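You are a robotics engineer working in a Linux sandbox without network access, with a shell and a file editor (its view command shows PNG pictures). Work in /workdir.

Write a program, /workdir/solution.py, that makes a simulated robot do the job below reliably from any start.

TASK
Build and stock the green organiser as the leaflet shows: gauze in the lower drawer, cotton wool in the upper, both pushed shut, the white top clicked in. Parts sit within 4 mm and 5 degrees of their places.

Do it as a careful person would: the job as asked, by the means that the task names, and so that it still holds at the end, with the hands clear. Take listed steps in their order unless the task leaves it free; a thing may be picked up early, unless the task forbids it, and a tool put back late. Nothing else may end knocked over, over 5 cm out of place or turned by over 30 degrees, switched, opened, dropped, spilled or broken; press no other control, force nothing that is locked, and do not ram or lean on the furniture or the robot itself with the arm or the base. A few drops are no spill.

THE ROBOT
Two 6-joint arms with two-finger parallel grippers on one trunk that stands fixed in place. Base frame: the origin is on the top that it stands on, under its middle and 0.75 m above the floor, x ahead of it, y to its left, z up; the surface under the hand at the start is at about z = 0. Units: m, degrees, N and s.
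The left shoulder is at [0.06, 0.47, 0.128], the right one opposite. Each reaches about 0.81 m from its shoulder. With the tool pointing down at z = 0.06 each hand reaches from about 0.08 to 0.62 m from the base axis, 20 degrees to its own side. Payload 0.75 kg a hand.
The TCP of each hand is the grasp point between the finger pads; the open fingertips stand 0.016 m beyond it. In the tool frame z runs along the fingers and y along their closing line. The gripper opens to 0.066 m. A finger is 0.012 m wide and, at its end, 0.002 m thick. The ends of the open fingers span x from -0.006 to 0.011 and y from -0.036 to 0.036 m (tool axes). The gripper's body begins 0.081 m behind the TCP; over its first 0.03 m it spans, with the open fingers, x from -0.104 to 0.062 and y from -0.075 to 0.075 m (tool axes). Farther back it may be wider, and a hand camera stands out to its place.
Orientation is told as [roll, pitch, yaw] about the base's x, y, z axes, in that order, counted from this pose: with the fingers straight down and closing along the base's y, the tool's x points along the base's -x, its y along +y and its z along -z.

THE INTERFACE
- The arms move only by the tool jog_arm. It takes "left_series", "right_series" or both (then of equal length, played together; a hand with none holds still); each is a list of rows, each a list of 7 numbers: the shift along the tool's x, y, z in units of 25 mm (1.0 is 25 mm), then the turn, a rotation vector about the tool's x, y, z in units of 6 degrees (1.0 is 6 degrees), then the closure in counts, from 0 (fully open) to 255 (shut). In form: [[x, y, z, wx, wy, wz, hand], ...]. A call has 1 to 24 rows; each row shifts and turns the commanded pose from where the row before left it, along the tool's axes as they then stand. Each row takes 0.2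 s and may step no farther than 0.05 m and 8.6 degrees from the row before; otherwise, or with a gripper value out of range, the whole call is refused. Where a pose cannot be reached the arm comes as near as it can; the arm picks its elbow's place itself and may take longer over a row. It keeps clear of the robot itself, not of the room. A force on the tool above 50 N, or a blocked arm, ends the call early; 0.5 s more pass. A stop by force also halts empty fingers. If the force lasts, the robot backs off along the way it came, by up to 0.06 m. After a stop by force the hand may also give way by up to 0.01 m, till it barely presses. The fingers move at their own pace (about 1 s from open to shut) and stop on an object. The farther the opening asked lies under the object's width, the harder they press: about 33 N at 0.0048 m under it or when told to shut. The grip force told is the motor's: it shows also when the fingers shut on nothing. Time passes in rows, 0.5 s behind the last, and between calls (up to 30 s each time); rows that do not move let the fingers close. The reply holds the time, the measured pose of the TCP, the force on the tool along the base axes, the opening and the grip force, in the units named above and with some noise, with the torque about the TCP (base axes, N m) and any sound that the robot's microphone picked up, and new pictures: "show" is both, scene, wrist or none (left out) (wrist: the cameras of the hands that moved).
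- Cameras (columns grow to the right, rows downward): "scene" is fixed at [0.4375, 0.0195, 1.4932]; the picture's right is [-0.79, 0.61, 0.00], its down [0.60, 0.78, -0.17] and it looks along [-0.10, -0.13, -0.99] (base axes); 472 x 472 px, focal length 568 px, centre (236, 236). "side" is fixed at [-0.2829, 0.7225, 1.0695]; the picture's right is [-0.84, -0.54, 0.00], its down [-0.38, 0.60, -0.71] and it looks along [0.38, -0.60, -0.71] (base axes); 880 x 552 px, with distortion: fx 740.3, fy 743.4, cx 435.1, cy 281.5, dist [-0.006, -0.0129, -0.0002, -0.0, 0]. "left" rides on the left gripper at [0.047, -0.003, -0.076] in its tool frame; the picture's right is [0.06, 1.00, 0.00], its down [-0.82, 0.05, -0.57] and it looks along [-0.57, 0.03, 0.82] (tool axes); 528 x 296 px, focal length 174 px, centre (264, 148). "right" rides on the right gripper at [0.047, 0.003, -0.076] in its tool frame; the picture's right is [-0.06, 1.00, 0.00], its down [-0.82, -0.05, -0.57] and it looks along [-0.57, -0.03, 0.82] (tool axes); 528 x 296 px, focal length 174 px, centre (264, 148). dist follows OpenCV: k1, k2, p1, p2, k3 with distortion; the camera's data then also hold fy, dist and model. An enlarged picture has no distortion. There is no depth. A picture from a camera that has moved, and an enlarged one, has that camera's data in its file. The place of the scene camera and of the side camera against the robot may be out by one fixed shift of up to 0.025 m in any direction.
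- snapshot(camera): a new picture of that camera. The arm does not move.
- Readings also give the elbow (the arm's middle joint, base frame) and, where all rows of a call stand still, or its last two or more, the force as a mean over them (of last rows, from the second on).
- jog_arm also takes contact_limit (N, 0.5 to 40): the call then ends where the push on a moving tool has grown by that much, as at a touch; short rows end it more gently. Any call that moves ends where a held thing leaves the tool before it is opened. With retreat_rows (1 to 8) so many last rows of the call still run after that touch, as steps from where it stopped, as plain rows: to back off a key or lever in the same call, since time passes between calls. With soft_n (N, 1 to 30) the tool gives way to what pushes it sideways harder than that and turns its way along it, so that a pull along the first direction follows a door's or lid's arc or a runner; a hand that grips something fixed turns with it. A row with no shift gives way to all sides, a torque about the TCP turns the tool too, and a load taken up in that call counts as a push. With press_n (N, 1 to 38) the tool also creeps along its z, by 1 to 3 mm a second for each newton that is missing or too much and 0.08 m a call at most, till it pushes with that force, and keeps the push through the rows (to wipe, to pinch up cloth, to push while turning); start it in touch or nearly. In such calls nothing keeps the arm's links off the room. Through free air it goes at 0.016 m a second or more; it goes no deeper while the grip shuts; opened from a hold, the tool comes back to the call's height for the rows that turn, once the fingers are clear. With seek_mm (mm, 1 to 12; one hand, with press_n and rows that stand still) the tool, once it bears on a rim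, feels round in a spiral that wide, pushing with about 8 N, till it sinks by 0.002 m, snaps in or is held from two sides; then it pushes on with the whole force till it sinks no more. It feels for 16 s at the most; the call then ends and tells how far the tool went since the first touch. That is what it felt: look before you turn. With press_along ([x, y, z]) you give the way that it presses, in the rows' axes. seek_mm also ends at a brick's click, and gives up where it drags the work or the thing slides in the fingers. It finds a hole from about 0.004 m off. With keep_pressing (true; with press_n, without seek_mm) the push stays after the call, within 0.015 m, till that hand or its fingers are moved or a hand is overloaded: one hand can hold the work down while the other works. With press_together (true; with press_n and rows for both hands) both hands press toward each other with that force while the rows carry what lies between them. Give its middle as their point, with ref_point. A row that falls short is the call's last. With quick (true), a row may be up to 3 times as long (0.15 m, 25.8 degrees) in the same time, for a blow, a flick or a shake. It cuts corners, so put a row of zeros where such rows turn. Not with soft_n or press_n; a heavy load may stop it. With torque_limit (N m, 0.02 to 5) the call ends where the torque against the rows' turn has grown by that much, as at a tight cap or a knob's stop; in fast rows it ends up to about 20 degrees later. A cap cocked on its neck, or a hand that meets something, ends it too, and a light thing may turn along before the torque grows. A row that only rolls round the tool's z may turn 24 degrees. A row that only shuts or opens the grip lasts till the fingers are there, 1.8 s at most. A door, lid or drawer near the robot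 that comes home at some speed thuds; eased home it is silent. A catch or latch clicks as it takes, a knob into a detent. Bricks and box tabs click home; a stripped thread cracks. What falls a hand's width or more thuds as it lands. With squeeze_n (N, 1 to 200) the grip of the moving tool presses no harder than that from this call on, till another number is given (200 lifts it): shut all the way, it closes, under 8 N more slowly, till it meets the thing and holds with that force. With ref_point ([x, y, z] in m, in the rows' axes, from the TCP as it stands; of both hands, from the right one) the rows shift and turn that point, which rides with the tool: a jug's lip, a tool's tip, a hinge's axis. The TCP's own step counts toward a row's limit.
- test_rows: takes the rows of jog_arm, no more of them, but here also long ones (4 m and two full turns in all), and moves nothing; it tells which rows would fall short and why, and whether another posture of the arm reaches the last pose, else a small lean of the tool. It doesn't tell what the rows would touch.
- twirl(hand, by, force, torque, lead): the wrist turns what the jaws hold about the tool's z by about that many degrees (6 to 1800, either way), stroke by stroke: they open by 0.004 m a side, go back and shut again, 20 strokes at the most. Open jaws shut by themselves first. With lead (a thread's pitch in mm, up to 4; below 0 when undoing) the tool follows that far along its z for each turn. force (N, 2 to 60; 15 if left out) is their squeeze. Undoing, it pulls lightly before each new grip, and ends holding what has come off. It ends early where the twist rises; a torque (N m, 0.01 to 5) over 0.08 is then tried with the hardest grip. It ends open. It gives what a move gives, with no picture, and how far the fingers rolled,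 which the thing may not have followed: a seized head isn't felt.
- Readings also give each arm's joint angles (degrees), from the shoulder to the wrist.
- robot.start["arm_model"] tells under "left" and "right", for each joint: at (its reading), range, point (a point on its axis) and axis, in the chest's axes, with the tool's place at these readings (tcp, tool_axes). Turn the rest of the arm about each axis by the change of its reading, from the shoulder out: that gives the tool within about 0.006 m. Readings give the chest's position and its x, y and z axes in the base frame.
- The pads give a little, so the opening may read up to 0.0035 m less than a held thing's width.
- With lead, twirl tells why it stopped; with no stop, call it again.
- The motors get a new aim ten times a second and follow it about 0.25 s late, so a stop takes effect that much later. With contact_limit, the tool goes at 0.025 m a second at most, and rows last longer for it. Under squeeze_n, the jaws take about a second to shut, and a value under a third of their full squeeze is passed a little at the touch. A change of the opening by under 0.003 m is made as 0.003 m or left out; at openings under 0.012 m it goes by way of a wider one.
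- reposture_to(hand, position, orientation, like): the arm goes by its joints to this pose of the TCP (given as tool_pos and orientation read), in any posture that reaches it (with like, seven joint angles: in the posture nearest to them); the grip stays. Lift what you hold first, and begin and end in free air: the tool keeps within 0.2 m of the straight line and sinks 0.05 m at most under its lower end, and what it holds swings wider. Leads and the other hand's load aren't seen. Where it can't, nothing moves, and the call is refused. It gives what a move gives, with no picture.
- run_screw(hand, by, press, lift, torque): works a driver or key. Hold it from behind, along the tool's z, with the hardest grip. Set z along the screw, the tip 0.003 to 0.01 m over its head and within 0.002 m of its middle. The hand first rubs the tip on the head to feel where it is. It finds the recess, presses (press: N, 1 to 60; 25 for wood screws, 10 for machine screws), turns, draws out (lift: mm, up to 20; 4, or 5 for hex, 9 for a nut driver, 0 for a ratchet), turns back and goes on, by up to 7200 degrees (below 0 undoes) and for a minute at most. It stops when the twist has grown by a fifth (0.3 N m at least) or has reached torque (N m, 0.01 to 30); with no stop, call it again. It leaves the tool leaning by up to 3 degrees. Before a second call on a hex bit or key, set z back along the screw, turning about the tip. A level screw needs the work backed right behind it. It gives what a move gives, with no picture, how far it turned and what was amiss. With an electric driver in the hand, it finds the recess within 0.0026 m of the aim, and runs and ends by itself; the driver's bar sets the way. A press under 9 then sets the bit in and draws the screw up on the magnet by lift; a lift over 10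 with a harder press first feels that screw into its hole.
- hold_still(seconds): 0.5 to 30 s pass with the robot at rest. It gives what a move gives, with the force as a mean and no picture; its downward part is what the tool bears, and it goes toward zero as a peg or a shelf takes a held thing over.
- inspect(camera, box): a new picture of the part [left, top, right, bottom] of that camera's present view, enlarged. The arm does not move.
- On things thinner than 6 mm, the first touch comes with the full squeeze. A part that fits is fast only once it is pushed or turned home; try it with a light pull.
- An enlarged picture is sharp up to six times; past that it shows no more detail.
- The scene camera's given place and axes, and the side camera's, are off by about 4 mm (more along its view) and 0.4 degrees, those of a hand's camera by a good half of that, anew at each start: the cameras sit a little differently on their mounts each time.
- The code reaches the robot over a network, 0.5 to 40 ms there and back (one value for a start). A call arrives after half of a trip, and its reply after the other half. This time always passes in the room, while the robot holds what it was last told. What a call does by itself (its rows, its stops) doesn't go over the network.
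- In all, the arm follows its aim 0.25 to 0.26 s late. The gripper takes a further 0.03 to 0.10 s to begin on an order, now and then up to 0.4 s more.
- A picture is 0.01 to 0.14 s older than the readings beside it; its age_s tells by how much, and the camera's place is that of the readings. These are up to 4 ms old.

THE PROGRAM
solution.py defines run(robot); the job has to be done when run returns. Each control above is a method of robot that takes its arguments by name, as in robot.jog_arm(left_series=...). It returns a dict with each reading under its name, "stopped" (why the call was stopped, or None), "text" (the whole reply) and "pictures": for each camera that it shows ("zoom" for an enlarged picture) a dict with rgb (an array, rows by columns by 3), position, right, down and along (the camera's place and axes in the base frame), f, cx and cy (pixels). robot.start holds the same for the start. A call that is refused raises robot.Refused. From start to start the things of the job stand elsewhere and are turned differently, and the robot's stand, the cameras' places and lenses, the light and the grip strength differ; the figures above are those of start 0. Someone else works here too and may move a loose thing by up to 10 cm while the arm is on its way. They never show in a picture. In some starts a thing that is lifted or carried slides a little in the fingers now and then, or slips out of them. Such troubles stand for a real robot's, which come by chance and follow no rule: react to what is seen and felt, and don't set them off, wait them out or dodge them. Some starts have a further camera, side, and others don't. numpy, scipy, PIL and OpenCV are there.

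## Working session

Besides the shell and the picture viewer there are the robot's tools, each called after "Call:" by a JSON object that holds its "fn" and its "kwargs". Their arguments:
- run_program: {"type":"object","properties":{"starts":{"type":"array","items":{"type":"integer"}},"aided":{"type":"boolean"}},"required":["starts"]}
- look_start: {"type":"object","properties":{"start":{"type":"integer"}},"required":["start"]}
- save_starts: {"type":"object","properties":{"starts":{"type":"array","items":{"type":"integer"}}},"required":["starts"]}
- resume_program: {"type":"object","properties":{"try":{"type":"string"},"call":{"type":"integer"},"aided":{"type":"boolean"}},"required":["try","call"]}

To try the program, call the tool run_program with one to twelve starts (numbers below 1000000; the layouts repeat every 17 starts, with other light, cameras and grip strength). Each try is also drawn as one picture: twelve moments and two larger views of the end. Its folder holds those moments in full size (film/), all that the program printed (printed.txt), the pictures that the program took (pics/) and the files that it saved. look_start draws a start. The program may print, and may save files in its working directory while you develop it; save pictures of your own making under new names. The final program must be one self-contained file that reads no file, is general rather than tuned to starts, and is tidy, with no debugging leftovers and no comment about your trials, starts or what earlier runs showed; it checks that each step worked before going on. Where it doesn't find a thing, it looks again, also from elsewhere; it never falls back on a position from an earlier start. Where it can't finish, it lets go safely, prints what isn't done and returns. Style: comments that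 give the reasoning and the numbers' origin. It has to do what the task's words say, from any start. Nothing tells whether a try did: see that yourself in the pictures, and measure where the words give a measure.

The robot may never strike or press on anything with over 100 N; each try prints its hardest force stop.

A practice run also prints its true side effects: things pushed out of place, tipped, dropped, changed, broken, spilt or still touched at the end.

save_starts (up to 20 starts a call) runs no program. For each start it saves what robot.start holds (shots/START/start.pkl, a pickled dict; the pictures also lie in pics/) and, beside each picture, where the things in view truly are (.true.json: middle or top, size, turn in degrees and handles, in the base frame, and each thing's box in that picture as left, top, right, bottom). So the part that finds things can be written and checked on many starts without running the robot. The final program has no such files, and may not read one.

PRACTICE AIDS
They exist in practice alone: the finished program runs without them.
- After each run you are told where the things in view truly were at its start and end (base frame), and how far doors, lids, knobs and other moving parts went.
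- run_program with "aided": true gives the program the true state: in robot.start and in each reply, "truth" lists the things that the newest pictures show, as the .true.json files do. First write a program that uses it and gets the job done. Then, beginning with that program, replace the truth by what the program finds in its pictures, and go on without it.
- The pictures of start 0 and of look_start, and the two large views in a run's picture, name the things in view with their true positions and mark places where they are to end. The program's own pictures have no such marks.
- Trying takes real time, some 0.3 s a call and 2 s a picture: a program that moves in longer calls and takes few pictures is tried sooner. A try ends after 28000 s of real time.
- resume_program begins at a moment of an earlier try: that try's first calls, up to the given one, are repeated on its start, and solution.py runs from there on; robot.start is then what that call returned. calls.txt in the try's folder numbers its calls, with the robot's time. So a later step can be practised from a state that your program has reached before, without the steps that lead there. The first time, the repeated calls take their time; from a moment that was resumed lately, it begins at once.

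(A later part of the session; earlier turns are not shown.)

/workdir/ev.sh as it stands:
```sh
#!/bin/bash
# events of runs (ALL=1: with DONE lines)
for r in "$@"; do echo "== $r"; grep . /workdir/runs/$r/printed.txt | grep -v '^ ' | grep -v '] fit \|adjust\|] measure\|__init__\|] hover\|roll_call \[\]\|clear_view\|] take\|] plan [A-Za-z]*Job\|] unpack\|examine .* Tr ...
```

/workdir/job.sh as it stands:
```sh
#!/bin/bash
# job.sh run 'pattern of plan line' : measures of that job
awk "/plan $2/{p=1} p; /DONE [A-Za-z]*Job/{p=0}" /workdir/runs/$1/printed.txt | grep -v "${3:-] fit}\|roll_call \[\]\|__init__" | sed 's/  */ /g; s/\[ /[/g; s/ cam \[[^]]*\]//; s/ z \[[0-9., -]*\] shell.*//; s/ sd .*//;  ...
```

Call:
{"fn": "run_program", "kwargs": {"starts": [156,157,163,164,166,168,169,155,159,167], "aided": true}}

```text
start 156: the program ran to its end; ended at 1085 s after 679 calls; force stops 0; side effects: none; picture: runs/027_start156/film.png
truly, at the start (base frame, m): green organiser shell middle [0.419, -0.051, 0.055], turned -88.0 degrees; tall long divider middle [0.364, -0.351, 0.045], turned -90.0 degrees; low long divider middle [0.301, -0.35, 0.033], turned -91.0 degrees; tall short divider middle [0.239, -0.425, 0.042], turned -91.0 degrees; low short divider middle [0.24, -0.272, 0.031], turned -91.0 degrees; low short divider middle [0.24, -0.348, 0.031], turned -91.0 degrees; surgical spirit bottle middle [0.362, -0.242, 0.07], turned 6.0 degrees; green drawer middle [0.261, 0.222, 0.03], turned 91.0 degrees; green drawer middle [0.206, -0.068, 0.021], turned 9.0 degrees; gauze pack middle [0.501, 0.169, 0.02], turned 59.0 degrees; folded cotton wool middle [0.498, 0.308, 0.022], turned 82.0 degrees; organiser top middle [0.482,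 -0.418, 0.017], turned 154.0 degrees; binder clip middle [0.311, -0.477, 0.396], turned -8.0 degrees; binder clip jaw middle [0.31, -0.483, 0.404], turned to -0.0 degrees (shut 0.0, open 40.0); muscle gel tube middle [0.374, -0.556, 0.442], turned -178.0 degrees; glue stick middle [0.294, -0.56, 0.441], turned -178.0 degrees
truly, at the end (base frame, m): green organiser shell middle [0.421, -0.05, 0.055], turned -88.0 degrees; tall long divider middle [0.444, -0.1, 0.039], turned 92.0 degrees; low long divider middle [0.397, -0.101, 0.027], turned -88.0 degrees; tall short divider middle [0.476, -0.098, 0.036], turned 2.0 degrees; low short divider middle [0.366, -0.075, 0.024], turned -177.0 degrees; low short divider middle [0.368, -0.129, 0.024], turned -178.0 degrees; surgical spirit bottle middle [0.477, -0.141, 0.064], turned 49.0 degrees; green drawer middle [0.41, 0.035, 0.074], turned -88.0 degrees; green drawer middle [0.41, 0.034, 0.024], turned -88.0 degrees; gauze pack middle [0.416, 0.033, 0.016], turned 92.0 degrees; folded cotton wool middle [0.42, 0.034, 0.069], turned 92.0 degrees; organiser top middle [0.418, 0.034, 0.113], turned -88.0 degrees; clear tape middle [0.321, 0.388, 0.008]; white plastic pouch middle [0.319, 0.454, 0.005]; drawer board middle [0.375, 0.241, 0.003], turned -87.0 degrees; upper organiser drawer middle [0.693, 0.217, 0.064], slid to 0.0 (shut 0.0, open 0.127)
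truly, parts that move: binder clip jaw turns from 0 (shut) to 40 (open) degrees: -0 at the start, -0 to -0 on the way, -0 at the end; upper organiser drawer slides from 0 (shut) to 127 (open) mm: 0 at the start, 0 to 0 on the way, 0 at the end; lower organiser drawer slides from 0 (shut) to 127 (open) mm: 1.5 at the start, 1.5 to 1.5 on the way, 1.5 at the end

start 157: the program ran to its end; ended at 1172 s after 739 calls; force stops 0; side effects: none; picture: runs/027_start157/film.png
truly, at the start (base frame, m): green organiser shell middle [0.36, -0.057, 0.05], turned -86.0 degrees; tall long divider middle [0.326, -0.351, 0.041], turned -86.0 degrees; low long divider middle [0.271, -0.355, 0.029], turned -86.0 degrees; tall short divider middle [0.22, -0.426, 0.038], turned -86.0 degrees; low short divider middle [0.21, -0.288, 0.028], turned -86.0 degrees; low short divider middle [0.215, -0.357, 0.028], turned -86.0 degrees; surgical spirit bottle middle [0.457, -0.243, 0.063], turned 3.0 degrees; green drawer middle [0.316, 0.279, 0.028], turned -93.0 degrees; green drawer middle [0.134, 0.017, 0.019], turned -22.0 degrees; gauze pack middle [0.494, 0.292, 0.018], turned 74.0 degrees; folded cotton wool middle [0.338, 0.153, 0.02], turned 163.0 degrees; organiser top middle [0.438, -0.367, 0.015], turned 78.0 degrees; binder clip middle [0.275, -0.498, 0.396], turned -10.0 degrees; binder clip jaw middle [0.273, -0.505, 0.404], turned to -0.0 degrees (shut 0.0, open 40.0); drawer board middle [0.385, 0.218, 0.003], turned -93.0 degrees; divider board middle [0.331, -0.351, 0.009], turned -86.0 degrees
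truly, at the end (base frame, m): green organiser shell middle [0.373, -0.061, 0.05], turned -87.0 degrees; tall long divider middle [0.394, -0.105, 0.035], turned 93.0 degrees; low long divider middle [0.352, -0.107, 0.024], turned 93.0 degrees; tall short divider middle [0.423, -0.104, 0.032], turned 3.0 degrees; low short divider middle [0.324, -0.083, 0.022], turned -177.0 degrees; low short divider middle [0.327, -0.134, 0.022], turned 3.0 degrees; surgical spirit bottle middle [0.426, -0.142, 0.058], turned 54.0 degrees; green drawer middle [0.361, 0.015, 0.067], turned -87.0 degrees; green drawer middle [0.361, 0.015, 0.022], turned -87.0 degrees; gauze pack middle [0.366, 0.014, 0.015], turned 92.0 degrees; folded cotton wool middle [0.367, 0.015, 0.062], turned -87.0 degrees; organiser top middle [0.369, 0.015, 0.102], turned -87.0 degrees; drawer board middle [0.385, 0.218, 0.003], turned -93.0 degrees; clear tape middle [0.323, 0.365, 0.008]; white plastic pouch middle [0.324, 0.432, 0.005]; upper organiser drawer middle [0.687, 0.175, 0.062], slid to -0.0 (shut 0.0, open 0.122)
truly, parts that move: binder clip jaw turns from 0 (shut) to 40 (open) degrees: -0 at the start, -0 to -0 on the way, -0 at the end; upper organiser drawer slides from 0 (shut) to 122 (open) mm: -0 at the start, -0 to -0 on the way, -0 at the end; lower organiser drawer slides from 0 (shut) to 122 (open) mm: 1.4 at the start, 1.4 to 1.4 on the way, 1.4 at the end

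start 163: the program ran to its end; ended at 1047 s after 676 calls; force stops 0; side effects: none; picture: runs/027_start163/film.png
truly, at the start (base frame, m): green organiser shell middle [0.372, -0.062, 0.048], turned -88.0 degrees; tall long divider middle [0.396, -0.393, 0.039], turned -75.0 degrees; low long divider middle [0.343, -0.408, 0.027], turned -75.0 degrees; tall short divider middle [0.307, -0.488, 0.036], turned -75.0 degrees; low short divider middle [0.271, -0.355, 0.026], turned -75.0 degrees; low short divider middle [0.289, -0.421, 0.026], turned -75.0 degrees; surgical spirit bottle middle [0.501, -0.043, 0.053], turned -103.0 degrees; green drawer middle [0.259, 0.255, 0.026], turned -85.0 degrees; green drawer middle [0.212, 0.094, 0.026], turned 9.0 degrees; gauze pack middle [0.416, 0.157, 0.017], turned 14.0 degrees; folded cotton wool middle [0.52, 0.256, 0.017], turned -147.0 degrees; organiser top middle [0.488, -0.397, 0.014], turned 15.0 degrees; drawer board middle [0.343, 0.199, 0.002], turned -85.0 degrees; binder clip middle [0.323, -0.513, 0.395], turned -5.0 degrees; binder clip jaw middle [0.322, -0.52, 0.403], turned to -0.0 degrees (shut 0.0, open 40.0); divider board middle [0.401, -0.392, 0.008], turned -75.0 degrees
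truly, at the end (base frame, m): green organiser shell middle [0.373, -0.06, 0.048], turned -87.0 degrees; tall long divider middle [0.395, -0.104, 0.033], turned 93.0 degrees; low long divider middle [0.352, -0.106, 0.022], turned -87.0 degrees; tall short divider middle [0.424, -0.102, 0.03], turned 3.0 degrees; low short divider middle [0.325, -0.083, 0.02], turned 3.0 degrees; low short divider middle [0.327, -0.133, 0.02], turned 3.0 degrees; surgical spirit bottle middle [0.426, -0.14, 0.056], turned -113.0 degrees; green drawer middle [0.361, 0.014, 0.065], turned -87.0 degrees; green drawer middle [0.362, 0.015, 0.02], turned -87.0 degrees; gauze pack middle [0.37, 0.015, 0.013], turned 93.0 degrees; folded cotton wool middle [0.371, 0.013, 0.06], turned -87.0 degrees; organiser top middle [0.37, 0.015, 0.1], turned 93.0 degrees; upper organiser drawer middle [0.67, 0.2, 0.063], slid to 0.0 (shut 0.0, open 0.128); drawer board middle [0.343, 0.199, 0.002], turned -85.0 degrees; lower organiser drawer middle [0.668, 0.199, 0.014], slid to 0.0015 (shut 0.0, open 0.128); desk organiser middle [0.68, 0.12, 0.051], turned -85.0 degrees
truly, parts that move: binder clip jaw turns from 0 (shut) to 40 (open) degrees: -0 at the start, -0 to -0 on the way, -0 at the end; upper organiser drawer slides from 0 (shut) to 128 (open) mm: 0 at the start, 0 to 0 on the way, 0 at the end; lower organiser drawer slides from 0 (shut) to 128 (open) mm: 1.5 at the start, 1.5 to 1.5 on the way, 1.5 at the end

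start 164: the program ran to its end; ended at 1269 s after 757 calls; force stops 0; side effects: none; picture: runs/027_start164/film.png
truly, at the start (base frame, m): green organiser shell middle [0.402, -0.09, 0.056], turned -93.0 degrees; tall long divider middle [0.329, -0.369, 0.046], turned -94.0 degrees; low long divider middle [0.267, -0.365, 0.033], turned -94.0 degrees; tall short divider middle [0.2, -0.436, 0.042], turned -94.0 degrees; low short divider middle [0.21, -0.283, 0.031], turned -94.0 degrees; low short divider middle [0.205, -0.359, 0.031], turned -94.0 degrees; surgical spirit bottle middle [0.477, -0.271, 0.071], turned -85.0 degrees; green drawer middle [0.283, 0.257, 0.03], turned -97.0 degrees; green drawer middle [0.269, 0.141, 0.03], turned -97.0 degrees; gauze pack middle [0.499, 0.121, 0.019], turned 12.0 degrees; folded cotton wool middle [0.529, 0.273, 0.021], turned -2.0 degrees; organiser top middle [0.449, -0.407, 0.018], turned 31.0 degrees; binder clip middle [0.268, -0.512, 0.398], turned -13.0 degrees; drawer board middle [0.354, 0.189, 0.004], turned -97.0 degrees; binder clip jaw middle [0.266, -0.519, 0.406], turned to -0.0 degrees (shut 0.0, open 40.0); divider board middle [0.333, -0.369, 0.011], turned -94.0 degrees
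truly, at the end (base frame, m): green organiser shell middle [0.401, -0.092, 0.056], turned -93.0 degrees; tall long divider middle [0.42, -0.143, 0.039], turned 87.0 degrees; low long divider middle [0.372, -0.14, 0.027], turned -93.0 degrees; tall short divider middle [0.451, -0.145, 0.036], turned -2.0 degrees; low short divider middle [0.344, -0.111, 0.025], turned -2.0 degrees; low short divider middle [0.342, -0.167, 0.025], turned -2.0 degrees; surgical spirit bottle middle [0.45, -0.187, 0.065], turned -58.0 degrees; green drawer middle [0.396, -0.009, 0.075], turned -93.0 degrees; green drawer middle [0.396, -0.008, 0.024], turned -93.0 degrees; gauze pack middle [0.404, -0.008, 0.017], turned 88.0 degrees; folded cotton wool middle [0.401, -0.005, 0.069], turned 87.0 degrees; organiser top middle [0.405, -0.008, 0.113], turned 87.0 degrees; white plastic pouch middle [0.356, 0.415, 0.006]; clear tape middle [0.352, 0.349, 0.008]; binder clip middle [0.268, -0.512, 0.398], turned -13.0 degrees; binder clip jaw middle [0.266, -0.519, 0.406], turned to -0.0 degrees (shut 0.0, open 40.0)
truly, parts that move: binder clip jaw turns from 0 (shut) to 40 (open) degrees: -0 at the start, -0 to -0 on the way, -0 at the end; upper organiser drawer slides from 0 (shut) to 121 (open) mm: -0 at the start, -0 to -0 on the way, -0 at the end; lower organiser drawer slides from 0 (shut) to 121 (open) mm: 1.4 at the start, 1.4 to 1.4 on the way, 1.4 at the end

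start 166: the program ran to its end; ended at 1239 s after 740 calls; force stops 0; side effects: none; picture: runs/027_start166/film.png
truly, at the start (base frame, m): green organiser shell middle [0.408, -0.037, 0.047], turned -76.0 degrees; tall long divider middle [0.366, -0.331, 0.038], turned -92.0 degrees; low long divider middle [0.309, -0.329, 0.026], turned -92.0 degrees; tall short divider middle [0.248, -0.398, 0.035], turned -92.0 degrees; low short divider middle [0.253, -0.254, 0.024], turned -92.0 degrees; low short divider middle [0.25, -0.325, 0.024], turned -92.0 degrees; surgical spirit bottle middle [0.277, -0.161, 0.053], turned 9.0 degrees; green drawer middle [0.241, 0.324, 0.024], turned 105.0 degrees; green drawer middle [0.172, 0.183, 0.023], turned -91.0 degrees; gauze pack middle [0.39, 0.186, 0.014], turned 66.0 degrees; folded cotton wool middle [0.519, 0.232, 0.016], turned 147.0 degrees; organiser top middle [0.491, -0.359, 0.011], turned -179.0 degrees; binder clip middle [0.338, -0.444, 0.391], turned -5.0 degrees; binder clip jaw middle [0.337, -0.451, 0.399], turned to -0.0 degrees (shut 0.0, open 40.0); glue stick middle [0.325, -0.528, 0.435], turned -175.0 degrees; muscle gel tube middle [0.405, -0.521, 0.437], turned -175.0 degrees
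truly, at the end (base frame, m): green organiser shell middle [0.427, -0.039, 0.047], turned -76.0 degrees; tall long divider middle [0.458, -0.08, 0.032], turned 104.0 degrees; low long divider middle [0.414, -0.091, 0.02], turned -76.0 degrees; tall short divider middle [0.487, -0.072, 0.029], turned 14.0 degrees; low short divider middle [0.381, -0.073, 0.018], turned -165.0 degrees; low short divider middle [0.394, -0.123, 0.018], turned -165.0 degrees; surgical spirit bottle middle [0.497, -0.111, 0.056], turned 26.0 degrees; green drawer middle [0.397, 0.035, 0.065], turned -76.0 degrees; green drawer middle [0.399, 0.035, 0.018], turned -76.0 degrees; gauze pack middle [0.407, 0.037, 0.01], turned -76.0 degrees; folded cotton wool middle [0.409, 0.038, 0.06], turned 104.0 degrees; organiser top middle [0.407, 0.038, 0.102], turned -76.0 degrees; drawer board middle [0.346, 0.268, -0.002], turned -84.0 degrees; upper organiser drawer middle [0.689, 0.264, 0.058], slid to -0.0 (shut 0.0, open 0.124); clear tape middle [0.309, 0.42, 0.003]; white plastic pouch middle [0.304, 0.486, 0.0]
truly, parts that move: binder clip jaw turns from 0 (shut) to 40 (open) degrees: -0 at the start, -0 to -0 on the way, -0 at the end; upper organiser drawer slides from 0 (shut) to 124 (open) mm: -0 at the start, -0 to -0 on the way, -0 at the end; lower organiser drawer slides from 0 (shut) to 124 (open) mm: 1.4 at the start, 1.4 to 1.4 on the way, 1.4 at the end

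start 168: the program ran to its end; ended at 1245 s after 725 calls; force stops 0; side effects: none; picture: runs/027_start168/film.png
truly, at the start (base frame, m): green organiser shell middle [0.386, -0.1, 0.051], turned -85.0 degrees; tall long divider middle [0.396, -0.393, 0.041], turned -86.0 degrees; low long divider middle [0.334, -0.398, 0.029], turned -86.0 degrees; tall short divider middle [0.279, -0.477, 0.038], turned -86.0 degrees; low short divider middle [0.267, -0.325, 0.027], turned -86.0 degrees; low short divider middle [0.273, -0.4, 0.027], turned -86.0 degrees; surgical spirit bottle middle [0.215, -0.356, 0.057], turned 32.0 degrees; green drawer middle [0.167, 0.205, 0.026], turned 148.0 degrees; green drawer middle [0.177, 0.023, 0.023], turned 85.0 degrees; gauze pack middle [0.537, 0.068, 0.011], turned -38.0 degrees; folded cotton wool middle [0.387, 0.096, 0.018], turned 144.0 degrees; organiser top middle [0.508, -0.366, 0.013], turned 14.0 degrees; binder clip middle [0.322, -0.53, 0.394], turned -5.0 degrees; binder clip jaw middle [0.321, -0.537, 0.402], turned to -0.0 degrees (shut 0.0, open 40.0); white plastic pouch middle [0.293, 0.401, 0.001]; glue stick middle [0.308, -0.613, 0.432], turned -175.0 degrees
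truly, at the end (base frame, m): green organiser shell middle [0.35, -0.119, 0.051], turned -86.0 degrees; tall long divider middle [0.374, -0.166, 0.035], turned 94.0 degrees; low long divider middle [0.327, -0.17, 0.023], turned -86.0 degrees; tall short divider middle [0.405, -0.165, 0.032], turned 3.0 degrees; low short divider middle [0.297, -0.144, 0.021], turned 4.0 degrees; low short divider middle [0.3, -0.199, 0.021], turned -176.0 degrees; surgical spirit bottle middle [0.407, -0.207, 0.06], turned -161.0 degrees; green drawer middle [0.336, -0.037, 0.07], turned -86.0 degrees; green drawer middle [0.335, -0.035, 0.02], turned -86.0 degrees; gauze pack middle [0.341, -0.037, 0.012], turned 93.0 degrees; folded cotton wool middle [0.341, -0.035, 0.065], turned -87.0 degrees; organiser top middle [0.344, -0.036, 0.108], turned 94.0 degrees
truly, parts that move: binder clip jaw turns from 0 (shut) to 40 (open) degrees: -0 at the start, -0 to -0 on the way, -0 at the end; upper organiser drawer slides from 0 (shut) to 130 (open) mm: 0 at the start, 0 to 0 on the way, 0 at the end; lower organiser drawer slides from 0 (shut) to 130 (open) mm: 1.5 at the start, 1.5 to 1.5 on the way, 1.5 at the end

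start 169: the program ran to its end; ended at 1374 s after 785 calls; force stops 0; side effects: none; picture: runs/027_start169/film.png
truly, at the start (base frame, m): green organiser shell middle [0.396, -0.084, 0.052], turned -94.0 degrees; tall long divider middle [0.333, -0.378, 0.041], turned -97.0 degrees; low long divider middle [0.271, -0.37, 0.029], turned -97.0 degrees; tall short divider middle [0.2, -0.438, 0.038], turned -97.0 degrees; low short divider middle [0.219, -0.284, 0.027], turned -97.0 degrees; low short divider middle [0.21, -0.36, 0.027], turned -97.0 degrees; surgical spirit bottle middle [0.098, -0.297, 0.057], turned 65.0 degrees; green drawer middle [0.24, 0.233, 0.025], turned 82.0 degrees; green drawer middle [0.208, 0.066, 0.024], turned -32.0 degrees; gauze pack middle [0.368, 0.106, 0.014], turned -70.0 degrees; folded cotton wool middle [0.514, 0.205, 0.017], turned 66.0 degrees; organiser top middle [0.44, -0.489, 0.013], turned 26.0 degrees; binder clip jaw middle [0.248, -0.509, 0.401], turned to -0.0 degrees (shut 0.0, open 40.0); muscle gel tube middle [0.304, -0.588, 0.441], turned 176.0 degrees; oil dropper bottle middle [0.374, -0.594, 0.425], turned -176.0 degrees; oil dropper bottle middle [0.443, -0.599, 0.425], turned 176.0 degrees
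truly, at the end (base frame, m): green organiser shell middle [0.402, -0.081, 0.052], turned -94.0 degrees; tall long divider middle [0.42, -0.132, 0.035], turned -94.0 degrees; low long divider middle [0.373, -0.13, 0.022], turned -94.0 degrees; tall short divider middle [0.452, -0.135, 0.032], turned -4.0 degrees; low short divider middle [0.345, -0.1, 0.02], turned 177.0 degrees; low short divider middle [0.341, -0.155, 0.02], turned -4.0 degrees; surgical spirit bottle middle [0.451, -0.177, 0.06], turned 134.0 degrees; green drawer middle [0.398, 0.004, 0.071], turned -94.0 degrees; green drawer middle [0.399, 0.004, 0.02], turned -94.0 degrees; gauze pack middle [0.406, 0.004, 0.012], turned 86.0 degrees; folded cotton wool middle [0.409, 0.005, 0.065], turned 87.0 degrees; organiser top middle [0.407, 0.004, 0.11], turned -93.0 degrees; divider board middle [0.344, -0.38, 0.006], turned -98.0 degrees
truly, parts that move: binder clip jaw turns from 0 (shut) to 40 (open) degrees: -0 at the start, -0 to -0 on the way, -0 at the end; upper organiser drawer slides from 0 (shut) to 125 (open) mm: -0 at the start, -0 to -0 on the way, -0 at the end; lower organiser drawer slides from 0 (shut) to 125 (open) mm: 1.4 at the start, 1.4 to 1.4 on the way, 1.4 at the end

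start 155: the program ran to its end; ended at 1192 s after 705 calls; force stops 0; side effects: none; picture: runs/027_start155/film.png
truly, at the start (base frame, m): green organiser shell middle [0.427, -0.088, 0.049], turned -81.0 degrees; tall long divider middle [0.416, -0.373, 0.04], turned -75.0 degrees; low long divider middle [0.363, -0.388, 0.028], turned -75.0 degrees; tall short divider middle [0.326, -0.468, 0.037], turned -75.0 degrees; low short divider middle [0.291, -0.334, 0.027], turned -75.0 degrees; low short divider middle [0.309, -0.401, 0.027], turned -75.0 degrees; surgical spirit bottle middle [0.526, -0.541, 0.015], turned 16.0 degrees; green drawer middle [0.239, 0.235, 0.027], turned 58.0 degrees; green drawer middle [0.194, -0.029, 0.018], turned 69.0 degrees; gauze pack middle [0.522, 0.142, 0.018], turned 58.0 degrees; folded cotton wool middle [0.43, 0.263, 0.02], turned 44.0 degrees; organiser top middle [0.072, -0.267, 0.006], turned -15.0 degrees; binder clip middle [0.33, -0.493, 0.395], turned -7.0 degrees; binder clip jaw middle [0.33, -0.5, 0.403], turned to -0.0 degrees (shut 0.0, open 40.0); white plastic pouch middle [0.336, 0.438, 0.004]; glue stick middle [0.314, -0.576, 0.434], turned -177.0 degrees
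truly, at the end (base frame, m): green organiser shell middle [0.417, -0.08, 0.049], turned -83.0 degrees; tall long divider middle [0.442, -0.123, 0.034], turned 97.0 degrees; low long divider middle [0.4, -0.128, 0.023], turned -83.0 degrees; tall short divider middle [0.47, -0.119, 0.031], turned 8.0 degrees; low short divider middle [0.371, -0.107, 0.021], turned -173.0 degrees; low short divider middle [0.376, -0.156, 0.021], turned 7.0 degrees; surgical spirit bottle middle [0.477, -0.157, 0.057], turned -33.0 degrees; green drawer middle [0.4, -0.005, 0.066], turned -83.0 degrees; green drawer middle [0.4, -0.006, 0.021], turned -83.0 degrees; gauze pack middle [0.406, -0.005, 0.014], turned 98.0 degrees; folded cotton wool middle [0.408, -0.003, 0.061], turned -83.0 degrees; organiser top middle [0.407, -0.005, 0.101], turned -83.0 degrees; binder clip middle [0.33, -0.493, 0.395], turned -7.0 degrees; binder clip jaw middle [0.33, -0.5, 0.403], turned to -0.0 degrees (shut 0.0, open 40.0)
truly, parts that move: binder clip jaw turns from 0 (shut) to 40 (open) degrees: -0 at the start, -0 to -0 on the way, -0 at the end; upper organiser drawer slides from 0 (shut) to 127 (open) mm: 0 at the start, 0 to 0 on the way, 0 at the end; lower organiser drawer slides from 0 (shut) to 127 (open) mm: 1.5 at the start, 1.5 to 1.5 on the way, 1.5 at the end

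start 159: the program ran to its end; ended at 1310 s after 807 calls; force stops 0; side effects: none; picture: runs/027_start159/film.png
truly, at the start (base frame, m): green organiser shell middle [0.402, -0.008, 0.047], turned -85.0 degrees; tall long divider middle [0.389, -0.319, 0.037], turned -91.0 degrees; low long divider middle [0.329, -0.318, 0.025], turned -91.0 degrees; tall short divider middle [0.268, -0.39, 0.034], turned -91.0 degrees; low short divider middle [0.27, -0.24, 0.023], turned -91.0 degrees; low short divider middle [0.269, -0.314, 0.023], turned -91.0 degrees; surgical spirit bottle middle [0.526, -0.091, 0.052], turned 155.0 degrees; green drawer middle [0.226, 0.316, 0.022], turned -85.0 degrees; green drawer middle [0.324, 0.201, 0.022], turned -90.0 degrees; gauze pack middle [0.231, 0.047, 0.002], turned 5.0 degrees; folded cotton wool middle [0.449, 0.307, 0.014], turned -3.0 degrees; organiser top middle [0.488, -0.375, 0.009], turned 171.0 degrees; divider board middle [0.395, -0.319, 0.003], turned -91.0 degrees; binder clip middle [0.327, -0.444, 0.389], turned -5.0 degrees; drawer board middle [0.311, 0.263, -0.004], turned -85.0 degrees; organiser leaflet middle [0.678, -0.203, 0.125], turned -85.0 degrees
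truly, at the end (base frame, m): green organiser shell middle [0.402, -0.008, 0.047], turned -85.0 degrees; tall long divider middle [0.427, -0.055, 0.031], turned 95.0 degrees; low long divider middle [0.381, -0.059, 0.019], turned 95.0 degrees; tall short divider middle [0.458, -0.052, 0.028], turned 5.0 degrees; low short divider middle [0.35, -0.035, 0.017], turned -175.0 degrees; low short divider middle [0.355, -0.089, 0.017], turned -175.0 degrees; surgical spirit bottle middle [0.462, -0.094, 0.055], turned 113.0 degrees; green drawer middle [0.386, 0.074, 0.065], turned -85.0 degrees; green drawer middle [0.386, 0.072, 0.016], turned -85.0 degrees; gauze pack middle [0.395, 0.074, 0.008], turned -86.0 degrees; folded cotton wool middle [0.399, 0.075, 0.06], turned -85.0 degrees; organiser top middle [0.394, 0.074, 0.103], turned -85.0 degrees; upper organiser drawer middle [0.673, 0.269, 0.058], slid to 0.0 (shut 0.0, open 0.129); clear tape middle [0.293, 0.419, 0.0]; white plastic pouch middle [0.288, 0.486, -0.002]; lower organiser drawer middle [0.672, 0.269, 0.008], slid to 0.0015 (shut 0.0, open 0.129)
truly, parts that move: upper organiser drawer slides from 0 (shut) to 129 (open) mm: 0 at the start, 0 to 0 on the way, 0 at the end; lower organiser drawer slides from 0 (shut) to 129 (open) mm: 1.5 at the start, 1.5 to 1.5 on the way, 1.5 at the end

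start 167: the program ran to its end; ended at 685 s after 427 calls; force stops 0; side effects: tidy wall back is still touched; picture: runs/027_start167/film.png
truly, at the start (base frame, m): green organiser shell middle [0.381, -0.144, 0.053], turned -92.0 degrees; tall long divider middle [0.336, -0.455, 0.043], turned -103.0 degrees; low long divider middle [0.281, -0.442, 0.032], turned -103.0 degrees; tall short divider middle [0.208, -0.497, 0.04], turned -103.0 degrees; low short divider middle [0.242, -0.358, 0.03], turned -103.0 degrees; low short divider middle [0.226, -0.427, 0.03], turned -103.0 degrees; surgical spirit bottle middle [0.224, -0.243, 0.058], turned 149.0 degrees; green drawer middle [0.314, 0.217, 0.03], turned -92.0 degrees; green drawer middle [0.187, 0.062, 0.028], turned -54.0 degrees; gauze pack middle [0.541, 0.093, 0.02], turned 133.0 degrees; folded cotton wool middle [0.522, 0.219, 0.022], turned 89.0 degrees; organiser top middle [0.425, -0.45, 0.017], turned -30.0 degrees; binder clip middle [0.276, -0.567, 0.399], turned -12.0 degrees; binder clip jaw middle [0.274, -0.574, 0.407], turned to -0.0 degrees (shut 0.0, open 40.0); white plastic pouch middle [0.355, 0.361, 0.006]; divider board middle [0.342, -0.456, 0.011], turned -103.0 degrees
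truly, at the end (base frame, m): green organiser shell middle [0.453, -0.157, 0.053], turned -70.0 degrees; tall long divider middle [0.488, -0.194, 0.037], turned 110.0 degrees; low long divider middle [0.447, -0.21, 0.026], turned 110.0 degrees; tall short divider middle [0.188, -0.468, 0.032], turned 172.0 degrees; low short divider middle [0.413, -0.195, 0.024], turned -160.0 degrees; low short divider middle [0.431, -0.243, 0.024], turned 20.0 degrees; surgical spirit bottle middle [0.224, -0.243, 0.058], turned 149.0 degrees; green drawer middle [0.314, 0.217, 0.03], turned -92.0 degrees; green drawer middle [0.187, 0.062, 0.028], turned -54.0 degrees; gauze pack middle [0.541, 0.093, 0.02], turned 133.0 degrees; folded cotton wool middle [0.522, 0.219, 0.022], turned 89.0 degrees; organiser top middle [0.422, -0.449, 0.017], turned -29.0 degrees; divider board middle [0.339, -0.458, 0.011], turned -102.0 degrees; white plastic pouch middle [0.355, 0.361, 0.006]; clear tape middle [0.352, 0.294, 0.009]; binder clip middle [0.276, -0.567, 0.399], turned -12.0 degrees
truly, parts that move: binder clip jaw turns from 0 (shut) to 40 (open) degrees: -0 at the start, -0 to -0 on the way, -0 at the end; upper organiser drawer slides from 0 (shut) to 127 (open) mm: 0 at the start, 0 to 0 on the way, 0 at the end; lower organiser drawer slides from 0 (shut) to 127 (open) mm: 1.5 at the start, 1.5 to 1.5 on the way, 1.5 at the end
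```

```bash
cd /workdir && cp -r src /tmp/src_ctx10 && W=170 ./ev.sh 027_start167 | tail -60
```

```text
== 027_start167
[258s c52] get_bearings shell err [-0.65 0.44 0.06 -0.05 -0.37 0.18] 1.057/1.054 room [6.48 -5.38 0.7 ]
tall short divider: the shell has moved
Stopped, the tall short divider could not be put in its place. Not done: tall short divider, lower drawer, gauze, upper drawer, cotton wool, bottle, top.
[1102s c427] end
```

```bash
cd /workdir && ls runs/027_start167 && wc -l src/*.py && tail -40 runs/027_start167/printed.txt | cut -c1-220
```

```text
calls.txt
f001.pkl
f002.pkl
f003.pkl
f004.pkl
f005.pkl
f006.pkl
f007.pkl
f008.pkl
f009.pkl
f010.pkl
f011.pkl
f012.pkl
f013.pkl
f014.pkl
f015.pkl
f016.pkl
f017.pkl
f018.pkl
f019.pkl
f020.pkl
f021.pkl
f022.pkl
f023.pkl
f024.pkl
f025.pkl
f026.pkl
f027.pkl
f028.pkl
f029.pkl
f030.pkl
f031.pkl
f032.pkl
f033.pkl
f034.pkl
f035.pkl
f036.pkl
f037.pkl
f038.pkl
f039.pkl
f040.pkl
f041.pkl
f042.pkl
f043.pkl
f044.pkl
f045.pkl
f046.pkl
f047.pkl
f048.pkl
f049.pkl
f050.pkl
f051.pkl
f052.pkl
f053.pkl
f054.pkl
f055.pkl
f056.pkl
f057.pkl
f058.pkl
f059.pkl
f060.pkl
f061.pkl
f062.pkl
f063.pkl
f064.pkl
f065.pkl
f066.pkl
f067.pkl
f068.pkl
f069.pkl
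f070.pkl
f071.pkl
f072.pkl
f073.pkl
f074.pkl
f075.pkl
f076.pkl
f077.pkl
f078.pkl
f079.pkl
f080.pkl
f081.pkl
f082.pkl
f083.pkl
f084.pkl
f085.pkl
f086.pkl
f087.pkl
f088.pkl
f089.pkl
f090.pkl
f091.pkl
f092.pkl
f093.pkl
f094.pkl
f095.pkl
f096.pkl
f097.pkl
f098.pkl
f099.pkl
f100.pkl
f101.pkl
f102.pkl
f103.pkl
f104.pkl
f105.pkl
f106.pkl
f107.pkl
f108.pkl
f109.pkl
f110.pkl
f111.pkl
f112.pkl
f113.pkl
f114.pkl
f115.pkl
f116.pkl
f117.pkl
f118.pkl
f119.pkl
f120.pkl
f121.pkl
f122.pkl
f123.pkl
f124.pkl
f125.pkl
f126.pkl
f127.pkl
f128.pkl
f129.pkl
f130.pkl
f131.pkl
f132.pkl
f133.pkl
f134.pkl
f135.pkl
f136.pkl
f137.pkl
f138.pkl
f139.pkl
f140.pkl
f141.pkl
f142.pkl
f143.pkl
f144.pkl
f145.pkl
f146.pkl
f147.pkl
film
film.png
moves.pkl
pics
printed.txt
replies.txt
s073.pkl
s081.pkl
s117.pkl
s130.pkl
s168.pkl
s179.pkl
s216.pkl
s227.pkl
s257.pkl
s269.pkl
s301.pkl
s321.pkl
s344.pkl
s371.pkl
s400.pkl
solution.py
   119 src/a_geometry.py
   175 src/b_shapes.py
   153 src/c_models.py
   298 src/d_vision.py
   102 src/e_body.py
    67 src/f_world.py
   326 src/g_arm.py
   147 src/h_bench.py
   146 src/i_watch.py
   192 src/k_survey.py
   375 src/m_jobs.py
   322 src/n_parts.py
    39 src/z_main.py
  2461 total
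```

```bash
cd /workdir && W=200 ./job.sh 027_start167 'DividerJob tall short' | cut -c1-200 | head -150
```

```text
c301] plan DividerJob tall short divider right cost [1.25] z [0.1 0. -0.99]
c321] take ('width', 0.0017, 33.4) 23.6s
c330] [54.3 59.66 104.39 -2.48 -2.96 89.67] ERR [-0.36 -0.1 -0.08] yaw 0.7 tilt 4
c342] [42.76 23.16 67.2 -0.92 -2.43 81.53] ERR [-0.29 -11.25 -10.35] yaw -1.4 tilt 43
tall short divider: the shell has moved
c351] [41.57 38.31 112.58 -1.7 0.7 89.97] ERR [1.75 -12.22 -10.38] yaw -0.0 tilt 42
c363] [43.5 36.91 72.24 2.89 -1.99 86.75] ERR [1.1 -10.92 -12.05] yaw 0.8 tilt 45
c369] [44.75 33.69 70.94 0.49 -0.47 90.17] ERR [1.74 -15.88 -12.38] yaw 1.2 tilt 41
tall short divider: the shell has moved
c378] [38.97 40.52 110.52 -2.06 3.43 86.73] ERR [0.86 -13.52 -10.6 ] yaw 0.8 tilt 40
c386] [45.3 36.69 67.27 2.05 -0.58 90.79] ERR [1.61 -14.17 -16.27] yaw 1.8 tilt 44
c398] [40.05 28.46 75.02 -2.49 2.06 81.93] ERR [-0.36 -15.41 -11.1 ] yaw -0.1 tilt 42
tall short divider: the shell has moved
c405] [39.72 44.4 123.17 0.28 0.69 90.19] ERR [1.67 -13.33 -11.17] yaw 1.2 tilt 45
c411] [45.24 37.33 66.36 1.39 -1. 90.63] ERR [2.17 -11.7 -15.22] yaw 1.6 tilt 46
c418] [43.48 36.37 74.99 0.93 -0.58 86.84] ERR [0.69 -13.69 -12.1 ] yaw -0.2 tilt 45
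tall short divider: the shell has moved
Stopped, the tall short divider could not be put in its place. Not done: tall short divider, lower drawer, gauze, upper drawer, co
c427] clear_view [array([0.44, 0.43, 0.2 ]), array([0.2 , -0.48, 0.12])] 11.6s
c427] end
```

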